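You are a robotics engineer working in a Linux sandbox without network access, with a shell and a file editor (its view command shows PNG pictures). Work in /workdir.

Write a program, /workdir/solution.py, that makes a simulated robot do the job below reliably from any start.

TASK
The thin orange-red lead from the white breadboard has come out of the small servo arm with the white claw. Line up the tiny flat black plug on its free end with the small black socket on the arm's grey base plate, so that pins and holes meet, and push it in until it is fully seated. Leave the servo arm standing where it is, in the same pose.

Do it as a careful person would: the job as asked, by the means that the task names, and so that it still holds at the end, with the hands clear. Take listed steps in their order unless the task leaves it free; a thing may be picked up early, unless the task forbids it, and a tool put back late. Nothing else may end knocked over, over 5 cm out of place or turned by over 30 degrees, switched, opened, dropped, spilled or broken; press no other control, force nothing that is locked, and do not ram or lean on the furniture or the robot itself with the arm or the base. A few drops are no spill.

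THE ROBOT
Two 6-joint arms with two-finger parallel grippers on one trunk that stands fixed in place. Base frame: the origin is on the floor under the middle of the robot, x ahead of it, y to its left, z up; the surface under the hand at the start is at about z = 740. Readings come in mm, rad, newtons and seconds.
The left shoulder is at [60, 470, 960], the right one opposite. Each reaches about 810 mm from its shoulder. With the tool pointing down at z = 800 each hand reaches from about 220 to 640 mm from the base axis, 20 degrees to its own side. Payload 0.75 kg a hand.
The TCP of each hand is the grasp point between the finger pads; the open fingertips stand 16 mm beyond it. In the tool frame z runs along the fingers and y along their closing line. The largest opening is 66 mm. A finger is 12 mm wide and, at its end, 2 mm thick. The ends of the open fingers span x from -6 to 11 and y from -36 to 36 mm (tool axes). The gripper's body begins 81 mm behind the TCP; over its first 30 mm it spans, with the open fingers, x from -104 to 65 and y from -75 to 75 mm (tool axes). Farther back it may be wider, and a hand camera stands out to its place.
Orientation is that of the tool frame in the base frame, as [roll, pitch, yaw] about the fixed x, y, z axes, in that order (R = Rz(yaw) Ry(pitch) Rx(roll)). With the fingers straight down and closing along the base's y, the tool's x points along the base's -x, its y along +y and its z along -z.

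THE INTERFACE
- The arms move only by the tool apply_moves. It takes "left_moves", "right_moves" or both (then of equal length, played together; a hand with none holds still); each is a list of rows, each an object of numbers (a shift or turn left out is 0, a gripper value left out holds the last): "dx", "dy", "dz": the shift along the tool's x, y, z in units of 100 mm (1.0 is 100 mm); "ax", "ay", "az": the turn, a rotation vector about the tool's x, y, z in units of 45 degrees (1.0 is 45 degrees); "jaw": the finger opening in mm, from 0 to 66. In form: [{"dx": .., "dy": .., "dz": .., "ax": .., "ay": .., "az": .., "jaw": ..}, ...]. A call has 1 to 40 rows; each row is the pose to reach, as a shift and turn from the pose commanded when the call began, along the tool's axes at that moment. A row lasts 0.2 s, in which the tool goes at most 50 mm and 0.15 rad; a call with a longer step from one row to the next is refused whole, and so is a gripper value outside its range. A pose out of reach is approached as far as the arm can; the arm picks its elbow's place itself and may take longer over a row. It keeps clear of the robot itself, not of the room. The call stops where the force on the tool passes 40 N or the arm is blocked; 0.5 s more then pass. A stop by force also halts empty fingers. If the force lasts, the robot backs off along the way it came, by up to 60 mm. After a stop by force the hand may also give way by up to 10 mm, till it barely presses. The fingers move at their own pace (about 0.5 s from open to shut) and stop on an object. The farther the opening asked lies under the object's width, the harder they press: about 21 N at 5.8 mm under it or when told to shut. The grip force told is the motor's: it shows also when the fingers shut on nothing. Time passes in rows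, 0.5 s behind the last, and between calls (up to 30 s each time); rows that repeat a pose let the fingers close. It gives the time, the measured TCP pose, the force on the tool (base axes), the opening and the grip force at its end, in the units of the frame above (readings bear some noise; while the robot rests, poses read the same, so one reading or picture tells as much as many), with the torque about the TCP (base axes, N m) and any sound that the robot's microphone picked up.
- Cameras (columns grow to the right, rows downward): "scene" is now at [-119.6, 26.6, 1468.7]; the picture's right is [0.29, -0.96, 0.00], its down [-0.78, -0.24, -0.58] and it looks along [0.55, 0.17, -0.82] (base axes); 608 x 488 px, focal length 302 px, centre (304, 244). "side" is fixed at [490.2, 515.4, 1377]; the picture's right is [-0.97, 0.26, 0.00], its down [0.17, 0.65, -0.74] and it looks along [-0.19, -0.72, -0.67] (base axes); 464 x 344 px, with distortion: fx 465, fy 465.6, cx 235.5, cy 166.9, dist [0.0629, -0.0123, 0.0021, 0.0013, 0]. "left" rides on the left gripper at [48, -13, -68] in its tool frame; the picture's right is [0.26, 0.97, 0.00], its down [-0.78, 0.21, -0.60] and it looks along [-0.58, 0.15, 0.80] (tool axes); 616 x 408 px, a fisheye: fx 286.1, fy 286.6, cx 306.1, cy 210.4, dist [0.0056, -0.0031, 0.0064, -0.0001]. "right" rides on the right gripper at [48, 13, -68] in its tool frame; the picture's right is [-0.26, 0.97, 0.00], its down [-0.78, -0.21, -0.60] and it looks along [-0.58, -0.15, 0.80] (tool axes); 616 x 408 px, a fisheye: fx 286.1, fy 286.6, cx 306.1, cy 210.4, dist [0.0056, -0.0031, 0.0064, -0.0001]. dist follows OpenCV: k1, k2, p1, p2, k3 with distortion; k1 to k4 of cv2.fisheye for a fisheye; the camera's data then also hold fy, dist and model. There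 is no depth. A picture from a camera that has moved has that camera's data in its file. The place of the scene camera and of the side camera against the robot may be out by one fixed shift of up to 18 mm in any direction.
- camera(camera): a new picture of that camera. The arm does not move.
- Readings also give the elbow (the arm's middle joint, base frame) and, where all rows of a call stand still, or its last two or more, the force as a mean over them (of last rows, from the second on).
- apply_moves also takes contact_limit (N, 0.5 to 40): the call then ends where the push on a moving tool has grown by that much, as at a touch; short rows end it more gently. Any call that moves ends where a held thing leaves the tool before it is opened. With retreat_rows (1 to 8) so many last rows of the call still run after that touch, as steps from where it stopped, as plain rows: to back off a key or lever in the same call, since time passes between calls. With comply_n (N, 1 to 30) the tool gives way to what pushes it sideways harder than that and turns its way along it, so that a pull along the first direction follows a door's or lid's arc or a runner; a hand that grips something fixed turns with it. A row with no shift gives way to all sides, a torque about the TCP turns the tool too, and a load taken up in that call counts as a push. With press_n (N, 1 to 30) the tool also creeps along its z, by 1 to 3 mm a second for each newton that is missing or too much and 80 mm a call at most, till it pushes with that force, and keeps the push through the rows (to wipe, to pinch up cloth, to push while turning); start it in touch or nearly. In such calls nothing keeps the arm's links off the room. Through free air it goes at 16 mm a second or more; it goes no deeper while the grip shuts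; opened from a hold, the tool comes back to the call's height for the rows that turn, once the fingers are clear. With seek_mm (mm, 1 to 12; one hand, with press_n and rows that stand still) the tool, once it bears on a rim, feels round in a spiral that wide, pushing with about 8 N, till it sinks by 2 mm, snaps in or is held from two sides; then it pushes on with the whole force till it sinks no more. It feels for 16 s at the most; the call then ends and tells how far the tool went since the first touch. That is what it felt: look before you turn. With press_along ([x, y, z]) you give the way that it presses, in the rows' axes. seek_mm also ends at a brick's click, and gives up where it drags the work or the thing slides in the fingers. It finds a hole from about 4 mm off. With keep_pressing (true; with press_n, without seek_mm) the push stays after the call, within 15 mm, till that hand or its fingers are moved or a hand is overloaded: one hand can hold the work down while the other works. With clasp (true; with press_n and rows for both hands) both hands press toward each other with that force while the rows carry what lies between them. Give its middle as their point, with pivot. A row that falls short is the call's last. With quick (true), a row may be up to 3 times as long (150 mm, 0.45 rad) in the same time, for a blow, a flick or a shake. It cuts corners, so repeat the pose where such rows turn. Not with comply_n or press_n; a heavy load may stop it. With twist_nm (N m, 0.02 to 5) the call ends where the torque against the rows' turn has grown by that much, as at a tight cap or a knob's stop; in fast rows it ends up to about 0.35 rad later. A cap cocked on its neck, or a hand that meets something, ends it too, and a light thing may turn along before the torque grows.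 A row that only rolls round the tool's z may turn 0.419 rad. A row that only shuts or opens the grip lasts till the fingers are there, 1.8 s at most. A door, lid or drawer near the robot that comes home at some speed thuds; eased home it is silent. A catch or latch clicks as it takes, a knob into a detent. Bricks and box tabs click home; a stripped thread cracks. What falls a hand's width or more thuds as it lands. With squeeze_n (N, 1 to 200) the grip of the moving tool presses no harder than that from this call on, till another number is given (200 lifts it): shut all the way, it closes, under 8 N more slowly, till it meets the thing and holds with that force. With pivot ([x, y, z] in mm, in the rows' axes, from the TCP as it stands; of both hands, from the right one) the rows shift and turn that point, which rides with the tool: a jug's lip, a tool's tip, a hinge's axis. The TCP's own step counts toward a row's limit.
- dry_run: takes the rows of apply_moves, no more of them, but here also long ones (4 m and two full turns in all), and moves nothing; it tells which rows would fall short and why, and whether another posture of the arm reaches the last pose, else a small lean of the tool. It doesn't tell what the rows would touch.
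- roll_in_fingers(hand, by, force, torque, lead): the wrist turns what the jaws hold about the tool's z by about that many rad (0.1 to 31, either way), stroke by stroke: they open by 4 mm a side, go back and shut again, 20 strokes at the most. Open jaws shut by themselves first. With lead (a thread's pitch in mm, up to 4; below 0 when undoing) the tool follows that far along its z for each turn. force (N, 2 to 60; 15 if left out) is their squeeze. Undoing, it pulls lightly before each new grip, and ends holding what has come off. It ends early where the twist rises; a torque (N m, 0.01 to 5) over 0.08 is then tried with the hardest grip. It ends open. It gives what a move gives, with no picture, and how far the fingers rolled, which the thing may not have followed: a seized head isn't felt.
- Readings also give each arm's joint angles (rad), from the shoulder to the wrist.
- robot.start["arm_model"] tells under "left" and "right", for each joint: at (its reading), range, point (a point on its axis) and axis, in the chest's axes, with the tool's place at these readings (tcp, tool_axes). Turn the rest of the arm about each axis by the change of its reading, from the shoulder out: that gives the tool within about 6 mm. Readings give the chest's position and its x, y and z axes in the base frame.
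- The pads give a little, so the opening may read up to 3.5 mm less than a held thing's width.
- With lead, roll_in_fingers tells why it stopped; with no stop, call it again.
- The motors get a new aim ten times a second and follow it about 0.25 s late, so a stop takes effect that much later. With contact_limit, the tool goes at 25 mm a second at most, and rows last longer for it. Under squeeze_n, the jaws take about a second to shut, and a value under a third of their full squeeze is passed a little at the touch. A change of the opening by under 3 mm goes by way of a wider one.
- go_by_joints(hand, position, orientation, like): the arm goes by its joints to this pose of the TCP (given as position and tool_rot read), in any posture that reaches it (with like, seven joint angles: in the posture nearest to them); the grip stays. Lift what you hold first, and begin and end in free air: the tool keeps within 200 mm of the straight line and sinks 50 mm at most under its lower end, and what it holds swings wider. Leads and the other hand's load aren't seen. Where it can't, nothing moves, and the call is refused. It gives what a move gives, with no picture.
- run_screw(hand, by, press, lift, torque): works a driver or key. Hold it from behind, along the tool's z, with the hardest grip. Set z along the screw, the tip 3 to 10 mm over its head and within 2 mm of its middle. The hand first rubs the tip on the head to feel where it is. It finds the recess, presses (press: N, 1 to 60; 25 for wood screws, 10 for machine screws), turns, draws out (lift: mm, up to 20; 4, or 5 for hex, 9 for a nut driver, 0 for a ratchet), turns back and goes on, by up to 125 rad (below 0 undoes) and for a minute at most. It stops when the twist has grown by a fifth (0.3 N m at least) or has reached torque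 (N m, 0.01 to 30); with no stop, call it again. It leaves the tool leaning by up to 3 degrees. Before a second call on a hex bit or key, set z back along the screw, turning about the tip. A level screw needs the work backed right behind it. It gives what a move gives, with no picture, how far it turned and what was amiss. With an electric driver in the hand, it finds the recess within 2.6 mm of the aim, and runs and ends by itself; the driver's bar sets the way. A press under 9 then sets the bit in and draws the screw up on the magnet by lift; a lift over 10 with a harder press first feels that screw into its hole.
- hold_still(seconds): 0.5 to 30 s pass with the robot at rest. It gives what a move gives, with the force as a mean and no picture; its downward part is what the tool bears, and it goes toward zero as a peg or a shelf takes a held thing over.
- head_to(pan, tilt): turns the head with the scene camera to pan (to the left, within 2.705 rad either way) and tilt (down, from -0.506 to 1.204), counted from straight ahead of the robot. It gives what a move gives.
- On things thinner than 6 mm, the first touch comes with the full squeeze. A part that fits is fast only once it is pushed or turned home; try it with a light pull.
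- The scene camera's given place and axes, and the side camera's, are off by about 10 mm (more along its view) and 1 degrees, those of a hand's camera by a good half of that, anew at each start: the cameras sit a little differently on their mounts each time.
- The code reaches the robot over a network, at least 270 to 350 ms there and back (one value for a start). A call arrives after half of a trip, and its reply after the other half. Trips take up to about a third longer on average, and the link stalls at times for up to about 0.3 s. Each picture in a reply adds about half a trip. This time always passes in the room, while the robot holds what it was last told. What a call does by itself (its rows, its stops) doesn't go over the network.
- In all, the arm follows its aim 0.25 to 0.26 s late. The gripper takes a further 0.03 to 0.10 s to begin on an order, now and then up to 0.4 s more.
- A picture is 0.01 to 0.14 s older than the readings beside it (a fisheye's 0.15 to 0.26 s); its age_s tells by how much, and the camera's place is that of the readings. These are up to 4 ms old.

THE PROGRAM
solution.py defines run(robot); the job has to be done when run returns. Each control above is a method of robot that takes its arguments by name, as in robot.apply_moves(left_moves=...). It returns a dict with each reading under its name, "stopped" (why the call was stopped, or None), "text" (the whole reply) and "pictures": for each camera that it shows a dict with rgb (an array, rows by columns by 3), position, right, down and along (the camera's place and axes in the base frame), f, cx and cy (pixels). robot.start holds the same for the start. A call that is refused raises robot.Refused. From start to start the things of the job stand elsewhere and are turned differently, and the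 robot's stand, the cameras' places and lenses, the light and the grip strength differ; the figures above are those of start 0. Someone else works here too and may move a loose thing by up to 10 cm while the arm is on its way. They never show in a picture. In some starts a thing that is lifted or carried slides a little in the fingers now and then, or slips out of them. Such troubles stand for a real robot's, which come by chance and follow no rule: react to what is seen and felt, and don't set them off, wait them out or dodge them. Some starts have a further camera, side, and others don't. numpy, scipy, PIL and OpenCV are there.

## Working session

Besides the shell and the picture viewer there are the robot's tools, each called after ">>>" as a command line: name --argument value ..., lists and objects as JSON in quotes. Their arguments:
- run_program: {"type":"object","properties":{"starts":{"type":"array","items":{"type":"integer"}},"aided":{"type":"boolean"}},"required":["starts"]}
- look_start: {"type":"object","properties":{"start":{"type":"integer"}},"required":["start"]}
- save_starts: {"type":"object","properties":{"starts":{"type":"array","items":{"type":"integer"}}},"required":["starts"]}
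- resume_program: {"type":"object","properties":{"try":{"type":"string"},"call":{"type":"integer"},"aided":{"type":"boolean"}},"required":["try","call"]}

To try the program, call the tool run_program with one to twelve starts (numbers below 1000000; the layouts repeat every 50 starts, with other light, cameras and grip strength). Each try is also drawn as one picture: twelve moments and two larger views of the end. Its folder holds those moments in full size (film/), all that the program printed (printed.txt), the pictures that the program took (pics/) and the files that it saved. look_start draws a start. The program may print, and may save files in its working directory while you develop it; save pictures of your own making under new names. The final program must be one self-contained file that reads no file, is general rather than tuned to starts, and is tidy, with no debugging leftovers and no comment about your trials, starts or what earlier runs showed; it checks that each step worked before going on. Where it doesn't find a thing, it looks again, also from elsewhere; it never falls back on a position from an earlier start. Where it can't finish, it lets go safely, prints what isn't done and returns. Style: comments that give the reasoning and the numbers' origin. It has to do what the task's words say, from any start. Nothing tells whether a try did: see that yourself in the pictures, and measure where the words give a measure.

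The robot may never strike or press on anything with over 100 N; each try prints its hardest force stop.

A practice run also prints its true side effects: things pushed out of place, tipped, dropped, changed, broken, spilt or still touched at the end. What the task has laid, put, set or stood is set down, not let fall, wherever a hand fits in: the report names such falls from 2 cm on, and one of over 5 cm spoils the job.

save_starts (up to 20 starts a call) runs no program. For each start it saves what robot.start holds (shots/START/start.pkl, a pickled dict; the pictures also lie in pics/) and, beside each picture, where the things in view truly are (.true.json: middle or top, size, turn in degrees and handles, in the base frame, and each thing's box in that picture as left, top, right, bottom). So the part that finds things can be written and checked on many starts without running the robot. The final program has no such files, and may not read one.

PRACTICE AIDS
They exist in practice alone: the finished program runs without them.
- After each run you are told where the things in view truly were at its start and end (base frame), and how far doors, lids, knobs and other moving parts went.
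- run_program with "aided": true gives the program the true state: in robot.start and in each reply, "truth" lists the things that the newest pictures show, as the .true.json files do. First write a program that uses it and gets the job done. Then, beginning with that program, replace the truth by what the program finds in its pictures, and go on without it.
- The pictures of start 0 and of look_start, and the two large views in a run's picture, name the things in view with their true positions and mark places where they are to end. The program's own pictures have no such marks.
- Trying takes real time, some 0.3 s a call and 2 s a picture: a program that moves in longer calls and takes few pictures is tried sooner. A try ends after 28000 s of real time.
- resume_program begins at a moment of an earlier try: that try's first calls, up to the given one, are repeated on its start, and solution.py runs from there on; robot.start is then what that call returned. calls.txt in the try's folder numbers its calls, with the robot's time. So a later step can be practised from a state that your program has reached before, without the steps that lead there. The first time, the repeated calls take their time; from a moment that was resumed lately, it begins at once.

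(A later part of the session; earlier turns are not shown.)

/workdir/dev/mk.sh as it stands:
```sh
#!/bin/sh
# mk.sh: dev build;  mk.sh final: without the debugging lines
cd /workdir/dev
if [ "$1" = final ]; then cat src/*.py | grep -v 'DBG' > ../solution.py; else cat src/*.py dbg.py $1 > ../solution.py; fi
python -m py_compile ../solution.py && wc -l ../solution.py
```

```bash
cd /workdir/dev; cat src/70_survey.py src/80_grips.py
```

```text
# ---------------------------------------------------------------- finding things

# How far an arm may be off: the described 2 to 6 degrees lie mostly in the wrist.
ERROR_SPREAD = np.array([0.015, 0.015, 0.015, 0.04, 0.04, 0.04, 0.5, 0.5, 1.5])
RIG_MIDDLE = np.array([15.0, 0.0, 45.0])


def on_bench(place):
    return pose([place[0], place[1], TABLE], about(Z, place[2]))


def beyond_reach(points):
    """How far points lie outside the part of the bench that the hands can work on."""
    return length(np.maximum(np.abs(points[..., :2] - [500, 0]) - [260, 450], 0))


def front_edge(scene, rig):
    """The pixel at which the bright bench ends, on the way from the servo arm to the robot."""
    pixels = scene.project(rig[:3, 3] - np.outer(np.arange(0, rig[0, 3], 2), [1, 0, 0]))
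    bare = cv2.morphologyEx(cv2.blur(scene.grey, (3, 3)), cv2.MORPH_CLOSE, np.ones((1, 101)))
    return pixels[np.argmax(np.r_[sample(bare, pixels[:-1]) < 0.65 * scene.bench.mean(), True])]


class Survey(Bench):
    """The bench together with the means to find what is on it.

    The servo arm doubles as a calibration target: each view of it gives the hand's true
    pose against it, and all such sightings together give its place and the arms' errors.
    """

    def __init__(self, link):
        super().__init__(link)
        self.sightings, self.places, self.misfit = [], np.zeros((0, 3)), 0.0
        self.recent = []
        self.gazes = itertools.cycle([(0.0, 0.9), (-0.25, 1.05), (0.2, 1.0)])  # of the head
        self.enough = 0.82      # the share of an outline that has to fit
        self.rig_pixels = None  # where the scene camera shows the servo arm's dark parts

    def survey(self):
        self.rig_pixels = None
        for arm in self.arms:
            # What stands on the bench is not known yet, so a low hand first rises above it all.
            if (low := TABLE + 170 - arm.tool[2, 3]) > 0 and self.rig is not None:
                arm.follow(arm.sweep(arm.tool, shifted(arm.tool, [0, 0, low])))
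            arm.jump(arm.inverse(arm.rest))
        pan, tilt = next(self.gazes)
        self.link.call("head_to", pan=pan, tilt=tilt)
        scene = self.link.picture("scene")
        # Poor light, or a joint of the servo arm that is a degree off, makes outlines fit less
        # well, so each further survey asks for a little less.
        self.enough = max(self.enough - 0.07, 0.55)
        self.rig = rig = self.rig_in(scene)
        self.controller = self.controller_in(scene, rig)
        for arm in self.by_distance(rig[:3, 3]):
            self.calibrate(arm)
        # The scene camera misplaces other things by as many pixels as the servo arm.
        off = np.clip(scene.project(apply(self.rig, RIG_MIDDLE)) - scene.project(apply(rig, RIG_MIDDLE)), -15, 15)
        self.controller = pose(scene.on_level(scene.project(self.controller[:3, 3]) + off, TABLE))
        self.front = scene.on_level(front_edge(scene, rig) + off, TABLE)[0]
        self.rig_pixels = scene.silhouette(rig, RIG) & (scene.grey < 0.4 * scene.bench.mean())

    def rig_has_moved(self):
        """The robot's arms are dark too, so only a move can turn the servo arm's pixels bright."""
        if self.rig_pixels is None:
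            return True
        scene = self.link.picture("scene")
        DBG2('moved', np.mean(scene.grey[self.rig_pixels] > 0.6 * scene.bench.mean()), self.rig_pixels.sum())
        return np.mean(scene.grey[self.rig_pixels] > 0.6 * scene.bench.mean()) > 0.15

    def by_distance(self, point):
        return sorted(self.arms, key=lambda arm: length(arm.shoulder - point))

    def rig_in(self, scene):
        turns, found = np.radians(np.arange(0, 360, 8)), []
        for seed in itertools.product((350, 550), (-300, -100, 100, 300), [0]):
            _, rig = match_shape(scene, RIG, on_bench(seed), 110, turns)
            score, rig = match_shape(scene, RIG, rig, 20, turns)
            in_camera = inv(scene.frame) @ rig
            sight = (scene, lambda x: in_camera @ pose([*x[:2], 0], about(Z, x[2])), rig_outline(scene))
            share = fit_outlines([sight], [10, 10, 0.1], (3, 2, 2))[2]
            found.append((score + share - beyond_reach(rig[:3, 3]) / 200, rig))
        # Another dark thing may match the silhouette, but not the outline as well.
        score, rig = max(found, key=lambda entry: entry[0])
        if score < self.enough + 0.3:
            raise Failed("the scene camera does not show the servo arm")
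        return rig

    def controller_in(self, scene, rig):
        scene = copy.copy(scene)
        taken = scene.silhouette(rig, RIG)
        for arm in self.arms:
            taken |= scene.silhouette(arm.tool, WHOLE_HAND)
        scene.grey = np.where(grown(taken, 8), scene.bench.mean(), scene.grey)
        found = [match_shape(scene, DISC, on_bench(seed), 110, [0.0])
                 for seed in itertools.product((450, 650), range(-300, 301, 200), [0])]
        return max(found, key=lambda entry: entry[0] - beyond_reach(entry[1][:3, 3]) / 400)[1]

    def calibrate(self, arm):
        """Finds where the arm's camera sits on the hand, and where the hand truly is."""
        views, fitted, mounted = [], 0, False
        while fitted < 4:
            if len(views) == fitted + 3:
                raise Failed(f"the {arm.hand} hand's pictures do not match the servo arm")
            view = self.view_of(arm, apply(self.rig, RIG_MIDDLE), (250, 280, 310), views, margin=45.0)
            views.append(view)
            if not mounted:
                # Two openings tell the camera's distance from the fingers.
                shots = [(view, arm.opening)]
                arm.grip(30)
                mount, share = fit_mount(arm.hand, shots + [(arm.look(), arm.opening)])
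                if share < self.enough:
                    continue
                arm.mount, mounted = mount, True
            fitted += self.sight_rig(arm, view)
        self.recent += [(arm, view) for view in views]
        self.park(arm)

    def sight_rig(self, arm, view):
        """Takes in a view of the whole servo arm; tells whether the model fitted it."""
        view.frame = arm.true_pose(view.joints) @ arm.mount
        for reach, turns in ((60, range(-10, 11, 5)), (130, range(0, 360, 8))):
            _, guess = match_shape(view, RIG, self.rig, reach, np.radians(turns))
            _, guess = match_shape(view, RIG, guess, 25, np.radians(range(-12, 13, 4)))
            in_camera = inv(view.frame) @ guess @ pose(RIG_MIDDLE)
            sight = (view, lambda x: in_camera @ from_twist(x) @ pose(-RIG_MIDDLE), rig_outline(view))
            fits = [fit_outlines([sight], np.repeat([10, 0.06], 3), (12, 10, 7, 5, 3, 2, 2), np.r_[offset, 0, 0, 0])
                    for offset in np.vstack([np.zeros(3), 8 * sphere(6)])]
            x, covariance, share = max(fits, key=lambda fit: fit[2])
            if share > self.enough:
                # Beyond the fit's own doubt, the arm's model is good to 0.5 mm and 0.2 degrees.
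                weight = np.linalg.cholesky(inv(4 * covariance + np.diag(np.repeat([0.5, 0.0035], 3) ** 2))).T
                self.add_sighting(arm, view.joints, arm.mount @ in_camera @ from_twist(x), weight)
                return True
        return False

    def add_sighting(self, arm, joints, in_tool, weight):
        def residuals(x):
            errors, places = x[:18].reshape(2, 9), x[18:].reshape(-1, 3)
            misses = [w @ to_twist(inv(on_bench(places[k]) @ pose(RIG_MIDDLE)) @ a.true_pose(q, errors[self.arms.index(a)]) @ seen)
                      for a, q, seen, w, k in self.sightings]
            return np.concatenate([*misses, *(errors / ERROR_SPREAD)])

        def solve(places):
            self.sightings[-1][-1] = len(places) - 1
            start = np.concatenate([*(a.error for a in self.arms), *places])
            return least_squares(residuals, start, x_scale="jac")

        self.sightings.append([arm, joints, in_tool, weight, 0])
        fit = solve(self.places) if len(self.places) else None
        if fit is None or fit.cost > self.misfit + 40:
            # No error of the arms explains this sighting: the servo arm stands somewhere new.
            rig = arm.true_pose(joints) @ in_tool @ pose(-RIG_MIDDLE)
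            fit = solve([*self.places, [*rig[:2, 3], np.arctan2(rig[1, 0], rig[0, 0])]])
        self.arms[0].error, self.arms[1].error = fit.x[:18].reshape(2, 9)
        self.places, self.misfit = fit.x[18:].reshape(-1, 3), fit.cost
        self.rig = on_bench(self.places[-1])

    def could_be_plug(self, points):
        return ((beyond_reach(points) < 40) & (box_distance(apply(inv(self.rig), points), np.vstack([RIG, TOWER])) > 3)
                & (length(apply(inv(self.controller), points)[..., :2]) > 140))

    def likely_places(self):
        """Where on the bench the recent views suggest the plug, the likeliest first."""
        points, weights = np.zeros((0, 3)), np.zeros(0)
        for arm, view in self.recent:
            view.frame = arm.true_pose(view.joints) @ arm.mount
            pixels, sure = plug_spots(view)
            found = view.on_level(pixels, TABLE + 6)
            keep = self.could_be_plug(found) & ~sample(grown(view.silhouette(self.rig, np.vstack([RIG, TOWER])), 3), pixels, order=0)
            points, weights = np.vstack([points, found[keep]]), np.r_[weights, sure[keep]]
        places = []
        while len(points):
            close = length(points[:, None] - points) < 20
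            best = np.argmax(close @ weights + 0.1 * weights)
            if close[best] @ weights > 0.5:
                places.append(points[best])
            points, weights = points[~close[best]], weights[~close[best]]
        return places

    def find_plug(self, expected):
        """The plug's pose and its lead; the lead alone where it runs into hiding at the servo arm."""
        ruled_out = []
        for place in itertools.chain([] if expected is None else [expected], self.search(), [self.rig[:3, 3]]):
            if (tries := sum(length(place - old) < 25 for old in ruled_out)) < 3:
                with reported():
                    return self.inspect(self.take_turn(place, farther=tries == 1), place)
                if self.off_plate(place) < 40:
                    with reported():
                        return None, self.find_lead(place)
                ruled_out.append(place)
        raise Failed("the plug is nowhere to be seen")

    def find_lead(self, end):
        """The lead, from where it is lost to sight near end."""
        target = self.rig[:3, 3] + 110 * unit((self.controller - self.rig)[:3, 3])
        arm, views = self.take_turn(target), []
        for _ in range(3):
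            views.append(self.view_of(arm, (target + end) / 2, (230, 270, 310), views))
        for view in views:
            view.free[grown(view.silhouette(self.rig, TOWER), 3)] = 0
            view.orange = cv2.dilate(view.orange, np.ones((3, 3)))  # from so far the lead is 2 px wide
        points = np.vstack([view.on_level(np.argwhere(view.orange.T > 0.6), TABLE + z) for view in views for z in range(0, 30, 2)])
        points = points[(length(points - end) < 180) & (self.off_plate(points) > 15)]
        support = sum(sample(cv2.GaussianBlur(view.orange, (0, 0), 1.5), view.project(points)) for view in views)
        leads = [lead_through(views, point) for point in points[np.argsort(-support)[:300:30]]]
        leads = [lead[::way] for lead in leads for way in (1, -1) if len(lead) > 16]
        lead = min(leads, key=lambda lead: length(lead[0] - end) - 0.5 * len(lead), default=None)
        if lead is None or self.off_plate(lead[0]) > 50:
            raise Failed(f"no lead runs toward {np.round(end)}")
        return lead

    def search(self):
        """Looks over the bench, part by part, and yields the places that may hold the plug."""
        here, there = self.rig[:3, 3], self.controller[:3, 3]
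        across = np.cross(unit(there - here), [0, 0, 100])
        for share, side in ((0.35, -0.7), (0.3, 0.5), (0, -1), (0, 1), (0.6, -1.5), (-0.3, 0), (0.6, 1.2)):
            target = here + share * (there - here) + side * across
            target[0] = np.clip(target[0], 320, 600)
            arm, views = self.take_turn(target), []
            for _ in range(2):
                views.append(self.view_of(arm, target, (280, 320, 360), views))
            self.recent += [(arm, view) for view in views]
            places, self.recent = self.likely_places(), []
            yield from places[:2]

    def take_turn(self, point, farther=False):
        arm = self.by_distance(point)[int(farther)]
        self.park(self.other(arm))
        return arm

    def inspect(self, arm, near):
        """The plug's pose and its lead, from three close views that agree."""
        views = []
        for _ in range(6):
            views.append(self.view_of(arm, near + [0, 0, 8], (150, 180, 215), views[-3:], small=True))
            self.recent.append((arm, views[-1]))
            places = [p for p in plug_places(views[-3:]) if self.could_be_plug(p) and length(p - near) < 130]
            places.sort(key=lambda place: length(place - near) > 25)
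            if len(views) < 3:
                continue
            if not places and len(views) > 3:
                break
            for place in places[:2]:
                trial = [copy.copy(view) for view in views[-3:]]
                plug, share = fit_plug(trial, place)
                lead, _ = trace_lead(trial, plug)
                if share > 0.6 and is_lead_end(trial, plug, lead):
                    aimed, near = length(place - near) < 40, place
                    if aimed and share > 1.0 - 0.04 * len(views):
                        return plug, lead
                    break
        raise Failed(f"close views show no plug near {np.round(near)}")


# ---------------------------------------------------------------- choosing a grip
# Each cost is the square of a risk over the amount at which it begins to matter, so a
# grip that costs under 1 is easy and one that costs over 3 is doubtful.

# The seated plug in the servo arm's axes. It also goes in back to front, but its pins meet,
# and the display lights, only with its gold side toward the servo and its lead arching away.
SEAT = pose([-52.0, 21.0, 22.0])
# It still goes in 3 degrees off upright and 6 degrees turned, which helps an arm at full reach.
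LEEWAY = np.radians([(x, y, z) for x, y in ((0, 0), (-3, 0), (3, 0), (0, -3), (0, 3)) for z in (0, -6, 6)])
FLAT, EDGEWISE = 3.0, 12.0      # the plug's width between the fingers
STAND_OFF = pose([0, 0, -55])   # at a lean of 45 degrees this lifts the tips over the lead
TAUT = 460.0                    # from the disc's middle to the plug, with the lead straight
SQUEEZED_OUT = [-3.6, 0, 2.7]   # mm along the tool's axes for each rad that closing fingers swing the plug
TURNS = np.radians([0, -25, 25, -50, 50])  # of a hand that draws the lead along

Grip = collections.namedtuple("Grip", "cost arm tool opening held width wound", defaults=[None] * 6)
Drag = collections.namedtuple("Drag", "cost arm start end shift", defaults=[None] * 4)


def tilted(held, angle):
    """The held plug, turned about the fingers' closing line through the middle of its foot."""
    foot = apply(held, [0, 0, -6])
    return pose(foot, about(Y, angle)) @ pose(-foot) @ held


def lifts_above(tools, floor):
    """How far each tool pose has to rise for the corners of the fingertips to clear the floor."""
    return np.maximum(floor - apply(tools, FINGER_BLADE[:4])[..., 2].min(axis=1), 0)


def within_blade(points):
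    """How far points in tool axes lie inside the outline of FINGER_BLADE, seen along the closing line."""
    x, back = points[..., 0], FINGERTIP[2] - points[..., 2]
    return np.min([back, x + 1.6 + 0.365 * back, 8.2 + 0.2 * back - x], axis=0)


def shove_cost(tools, openings, width, lead):
    """The cost of the fingers shoving the lead aside on their way in, which tips the plug."""
    points = apply(inv(tools), lead[2:])
    x, y, z = np.moveaxis(points, -1, 0)
    back, half = FINGERTIP[2] - z, np.reshape(openings, (-1, 1)) / 2
    # The wedge that a finger sweeps as it comes in and shuts.
    depth = np.min([within_blade(points), np.abs(y) - np.minimum(half, width / 2 + 0.1 * back),
                    half + 2.3 + 0.42 * back - np.abs(y)], axis=0)
    # The lead slides off the wedge's sides, but its blunt end carries the lead along.
    off_end = np.maximum(np.abs(x - FINGERTIP[0]) - 5, np.abs(np.abs(y) - half - 1) - 1)
    shove = np.maximum(np.maximum(depth + 2, back * np.clip(1 - off_end / 3, 0, 1)), 0)
    lever = 6 + LEAD_STEP * np.arange(2, len(lead))
    return 5 * np.tanh(((shove / lever).max(axis=1) / 0.15) ** 2 / 5)  # at worst it takes another look


class Planner(Survey):
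    """Picks grips that suit both the place where the plug lies and the socket."""

    def __init__(self, link):
        super().__init__(link)
        self.seen = []   # the plug and its lead, each time they were found
        self.tried = []  # grips that have not led to a seated plug
        self.drags = []  # drags that have been tried

    def effort(self, arm, tools, opening, least):
        """The cost of each tool pose; inf where it is out of reach or leaves less room than least."""
        cost = arm.strain(arm.joints_for(tools))
        able = np.isfinite(cost)
        gap = self.clearance(tools[able], np.broadcast_to(opening, able.shape)[able])
        cost[able] += np.where(gap < least, np.inf, (np.maximum(least + 8 - gap, 0) / 6) ** 2)
        return cost

    def seating(self, arm, held, width, least=0.5):
        """For each hold, its cost at the socket and how the plug is best set there."""
        seats = SEAT @ pose([0, 0, -6], Rotation.from_rotvec(LEEWAY).as_matrix()) @ pose([0, 0, 6])
        costs = self.effort(arm, self.rig @ seats @ inv(held)[:, None], width + 4, least) + length(LEEWAY / [0.04, 0.04, 0.15]) ** 2
        seats = seats[costs.argmin(axis=1)]
        # It is good to have room to rock the plug.
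        rocked = [self.effort(arm, self.rig @ seats @ inv(tilted(held, angle)), width, 0.5) for angle in (-0.12, 0.12)]
        return 0.6 * costs.min(axis=1) + 0.2 * np.minimum(rocked, 4).sum(axis=0), seats

    @property
    def overstretch(self):
        """By how much the socket lies farther from the breadboard than the straight lead reaches."""
        return length((self.rig @ SEAT - self.controller)[:3, 3]) - TAUT

    def winding(self, arm, plug, lead, tools, held):
        """For each grip, how far it curls the lead by the socket, and the odds that it is then round a finger."""
        seat, anchor = self.rig @ SEAT, self.controller[:3, 3]
        seated = seat @ inv(held)
        # The wrist cannot roll past its limits, so the joints decide which way round the hand turns.
        rolls = [arm.side * (q[:, 0] - q[:, 5] - q[:, 3] * np.cos(q[:, 4])) for q in map(arm.joints_for, (tools, seated))]
        turn = rolls[1] - rolls[0]
        turn += wrapped(bearing(seat[:3, 0]) - bearing(plug[:3, 0]) - turn)
        course = np.vstack([-plug[:3, 0], lead[4:] - plug[:3, 3], anchor - plug[:3, 3], anchor - seat[:3, 3]])
        curl = wrapped(np.diff(bearing(course))).sum() - turn
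        # The lead passes over fingers that lean well, and catches only where it curls round to them.
        wrists = -inv(held)[:, :3, 2]
        ahead = (np.sign(curl) * bearing(-wrists) - 0.8) % (2 * np.pi)
        leaning = np.clip((length(wrists[:, :2]) - 0.2 - 0.4 * np.maximum(-wrists[:, 0], 0)) / 0.2, 0, 1)
        wound = np.clip(np.abs(curl) - ahead, 0, 1) * leaning + np.clip(np.abs(curl) - 1, 0, 1) * (1 - leaning)
        return np.abs(curl), wound

    def winding_cost(self, *grips):
        """A wound lead is up to 50 mm shorter: taut, it tows the breadboard and pulls the plug out."""
        curl, wound = self.winding(*grips)
        taut = np.clip(self.overstretch / 50 + 1, 0, 2)
        return (np.maximum(curl - 2.2, 0) / 1.6) ** 2 + wound * (0.3 + 3.2 * taut)

    def ways_to_hold(self, arm, width, lead):
        """Costs, tool poses, openings and holds that fit the socket; lead and tools in the plug's axes."""
        flat = width == FLAT
        # Friction holds the plug edgewise up to 30 degrees askew; beyond that it flips flat.
        heading, skew, lean, slide, rise = combinations(
            np.radians([90, 270] if flat else [0, 180]), np.radians([0] if flat else np.arange(-21, 22, 7)),
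            np.radians(np.arange(-36, 57, 4)), (-2.5, 0, 2.5) if flat else [0], (0, 2) if flat else [0])
        # The tips cover the plug's middle, and their lower corner stays 3 mm above its foot.
        tips = np.c_[slide if flat else 2 * np.sin(lean), 0 * lean, np.maximum(-1.5, 6 * np.abs(np.sin(lean)) - 3) + rise]
        held = inv(pose(axes=about(Z, heading + skew)) @ pose(tips, pointing_down(0, lean)) @ pose(-FINGERTIP))
        cost = self.seating(arm, held, width)[0] + (rise / 3) ** 2 + (skew / 0.27) ** 2
        # The camera needs a corner that stands out, and cannot tell a tilt face on or end on.
        cost += flat * ((slide - 2) / 4) ** 2 + unit(apply(inv(held), arm.mount[:3, 3])) ** [4, 0, 20] @ [0.4, 0, 0.5]
        # Fingers that shut on the flat faces swing the plug into line, so they may come at it askew.
        # Its foot's edge stays level as it swings, and it slides off the pads by SQUEEZED_OUT.
        k, tip, turn, room = combinations(np.flatnonzero(cost < 8), *[np.radians(np.arange(-45, 46, 15) if flat else [0])] * 2,
                                          (8, 16) if flat else (8, 16, 28))
        k, tip, turn, room = (part[np.hypot(tip, turn) < 0.8] for part in (k, tip, turn, room))
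        tools = pose(axes=about(Z, turn) @ about(Y, tip)) @ inv(held)[k] @ pose(np.outer(np.hypot(tip, turn), SQUEEZED_OUT))
        openings = np.abs(tools[:, :3, 1]) @ (PLUG[1] - PLUG[0]) + room
        cost = cost[k] + (np.hypot(tip, turn) / 0.55) ** 2 + (room / 50) ** 2 + shove_cost(tools, openings, width, lead)
        good = cost < 9
        return cost[good], tools[good], openings[good], held[k][good]

    def plan_grip(self, plug, lead):
        best, floor = Grip(np.inf), apply(plug, PLUG_SKIN)[:, 2].min()
        for arm, width in itertools.product(self.arms, (EDGEWISE, FLAT)):
            cost, tools, openings, held = self.ways_to_hold(arm, width, apply(inv(plug), lead))
            # Where the plug has fallen over, the bench keeps the tips from covering as much of it.
            # They make up for some of that by going nearer to its foot.
            lifts = lifts_above(plug @ tools, floor)
            shifts = np.outer(lifts, [*-0.3 * plug[:2, 2], 1])
            tools, held = shifted(plug @ tools, shifts), held @ pose(-shifts @ plug[:3, :3])
            covered = np.clip(0.5 + within_blade(apply(held, PLUG_SKIN)) / 2, 0, 1).mean(axis=1)
            cost += (np.maximum(0.35 - covered, 0) / 0.1) ** 2 + (lifts / 5) ** 2 + self.winding_cost(arm, plug, lead, tools, held)
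            cost += sum(apart(inv(held), inv(old.held)) < 30 for old in self.tried if old.arm is arm)
            cost, k = self.cheapest_pick(arm, cost, tools, openings, best.cost, 600)
            if cost < best.cost:
                wound = self.winding(arm, plug, lead, tools, held)[1][k] > 0.3
                # Tips that are to touch the bench aim 2 mm into it, which presses with about 1 N.
                best = Grip(cost, arm, shifted(tools[k], [0, 0, -min(lifts[k], 2)]), openings[k], held[k], width, wound)
        return best

    def cheapest_pick(self, arm, costs, tools, openings, bound, count):
        """The least cost, with the effort of getting there added, and its index.

        Of those that may stay under bound it tries count, mostly from among the cheapest.
        """
        at_least = costs + arm.strain(arm.joints_for(tools))
        if not (at_least < bound).any():
            return np.inf, None
        k = np.argsort(at_least)[np.unique(np.geomspace(1, (at_least < bound).sum(), count).astype(int)) - 1]
        costs = costs[k] + self.effort(arm, np.array([tools[k], tools[k] @ STAND_OFF]), openings[k], 7.0).max(axis=0)
        return costs.min(), k[costs.argmin()]

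    def spots_for(self, plug, lead, now):
        """Where the lead, at rest as lead and lying as now, may be drawn to.

        Gives the shift to each spot and, for each of TURNS, the cost of going on from there.
        """
        anchor, handle = self.controller[:3, 3], min(13, len(lead) - 1, len(now) - 1)
        out, gone = lead[0] - anchor, now[0] - lead[0]
        swing, pull = combinations(np.arange(-0.9, 0.91, 0.1), np.arange(-50, max(TAUT - 20 - length(out), 1), 25))
        spots = anchor + about(Z, swing) @ out * (1 + np.outer(pull / length(out), [1, 1, 0]))
        free = (self.off_plate(spots) > 25) & (spots[:, 0] > self.front + 20)
        swing, pull, spots = swing[free], pull[free], spots[free]
        # The plug turns along with half of the swing; what else it has turned so far is taken to go on.
        turned = bearing(now[handle] - now[0]) - bearing(lead[handle] - lead[0])
        extra = wrapped(turned - 0.5 * wrapped(bearing(out + gone) - bearing(out)))
        heading = 0.5 * swing + extra * np.clip((spots - lead[0]) @ gone / (gone @ gone + 400), 0, 1.2)
        moves = pose(spots, about(Z, heading)) @ pose(-lead[0])
        scatter = np.arange(-2, 3) * 0.35
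        outcomes = moves[:, None] @ pose(lead[handle], about(Z, scatter)) @ pose(-lead[handle])
        cost = np.full(outcomes.shape[:2], 15.0)
        for arm, width in itertools.product(self.arms, (EDGEWISE, FLAT)):
            costs, tools, openings, held = self.ways_to_hold(arm, width, apply(inv(plug), lead))
            for at in np.ndindex(cost.shape if len(costs) else 0):
                there = outcomes[at] @ plug
                wound = costs + self.winding_cost(arm, there, apply(outcomes[at], lead), there @ tools, held)
                cost[at] = min(cost[at], self.cheapest_pick(arm, wound, there @ tools, openings, cost[at], 10)[0])
        # The lead swings round the breadboard more readily than it straightens or curls.
        cost += ((swing / 0.9) ** 2 + (pull / 110) ** 2)[:, None]
        # It keeps half of the hand's turn, give or take 20 degrees.
        odds = np.exp(-((scatter[:, None] - 0.5 * TURNS) / 0.4) ** 2)
        odds /= odds.sum(axis=0)
        # From a poor spot the way leads on by a further drag.
        onward = ((cost @ odds).min(axis=1) + 3 + length(spots[:, None] - spots) / 40).min(axis=1)
        return (apply(moves, lead[handle]) - now[handle]) * [1, 1, 0], np.minimum(cost, onward[:, None]) @ odds

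    def at_rest(self):
        """How plug and lead will lie after a drag: as last seen, unless the plug had only just fallen."""
        ups = np.array([plug[2, :3] for plug, _ in self.seen])
        return self.seen[np.flatnonzero(np.tril(ups @ ups.T, -1).max(axis=1) > 0.9).max(initial=0)]

    def plan_drag(self, lead):
        """The best way to take hold of the lead and draw the plug to a better spot."""
        best = Drag(np.inf)
        at_rest = self.at_rest() if self.seen else (pose(lead[0], about(Z, bearing(lead[0] - lead[8]))), lead)
        k, heading, lean, roll = combinations(np.arange(6, len(lead) - 2, 2), np.radians([-30, 0, 30, 150, 180, 210]),
                                              np.radians(np.arange(-30, 61, 15)), (0, -0.4, 0.4))
        axes = pointing_down(heading + bearing(lead[k + 2] - lead[k - 2]), lean) @ about(X, roll)
        tools = pose(lead[k], axes) @ pose([0, 0, 5] - FINGERTIP)
        tools = shifted(tools, np.outer(lifts_above(tools, TABLE - 0.5), [0, 0, 1]))
        # 50 mm from the plug the lead stands clear of the bench and still steers the plug.
        base = 2 * shove_cost(tools, 16.0, 0.0, lead[:24]) + ((k - 13) / 10) ** 2 + 2 * (k < 10) + (roll / 0.25) ** 2 + 2 * (lean > 0.8)
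        base[(roll != 0) & (lead[k, 2] < TABLE + 10)] = np.inf  # the lower finger would meet the bench
        shifts, onward = self.spots_for(*at_rest, lead)
        # A drag has risks of its own: an arch that runs along the plug's faces readily rolls over.
        onward += 1.2 + 2 * unit(apply(inv(at_rest[0]), at_rest[1][:14])[-1, :2])[1] ** 2 + 0.8 * TURNS ** 2
        onward[length(shifts)[:, None] + 30 * np.abs(TURNS) < 25] = np.inf  # it would spring back
        onward += sum(2.0 * (length(shifts - old.shift) < 50)[:, None] for old in self.drags)
        anchor = self.controller[:3, 3]
        farthest = max(TAUT - 10, length(lead[0] - anchor) + 10)  # beyond that the lead tows the breadboard
        for arm in self.arms:
            start = base + self.effort(arm, np.array([tools, tools @ STAND_OFF]), 16, 9.0).max(axis=0)
            n = np.flatnonzero(np.isfinite(start))
            for spot, turn in zip(*np.unravel_index(np.argsort(onward, axis=None), onward.shape)):
                if onward[spot, turn] + start.min() / 3 < best.cost:
                    places = lead[k[n]] + shifts[spot]
                    ends = pose(places, about(Z, TURNS[turn])) @ shifted(tools[n], -lead[k[n]])
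                    towed = np.maximum(length(places - anchor) + LEAD_STEP * k[n] - farthest, 0)
                    cost, m = self.cheapest_pick(arm, start[n] + (towed / 12) ** 2 + np.where(towed > 40, np.inf, 0),
                                                 ends, np.full(len(n), 16), 3 * (best.cost - onward[spot, turn]), 20)
                    if onward[spot, turn] + cost / 3 < best.cost:
                        best = Drag(onward[spot, turn] + cost / 3, arm, tools[n[m]], ends[m], shifts[spot])
        return best
```

```bash
cd /workdir/dev; ./mk.sh final; grep -n -i -E 'DBG|truth|traceback|open\(|pickle|start [0-9]' ../solution.py; python -m pyflakes ../solution.py 2>/dev/null; python - <<'E'
import random
random.seed()
print([random.randrange(1000,1000000) for _ in range(12)])
E
```

```text
1785 ../solution.py
[856644, 678507, 794287, 260671, 291214, 382499, 928553, 50572, 7167, 564518, 830640, 926255]
```

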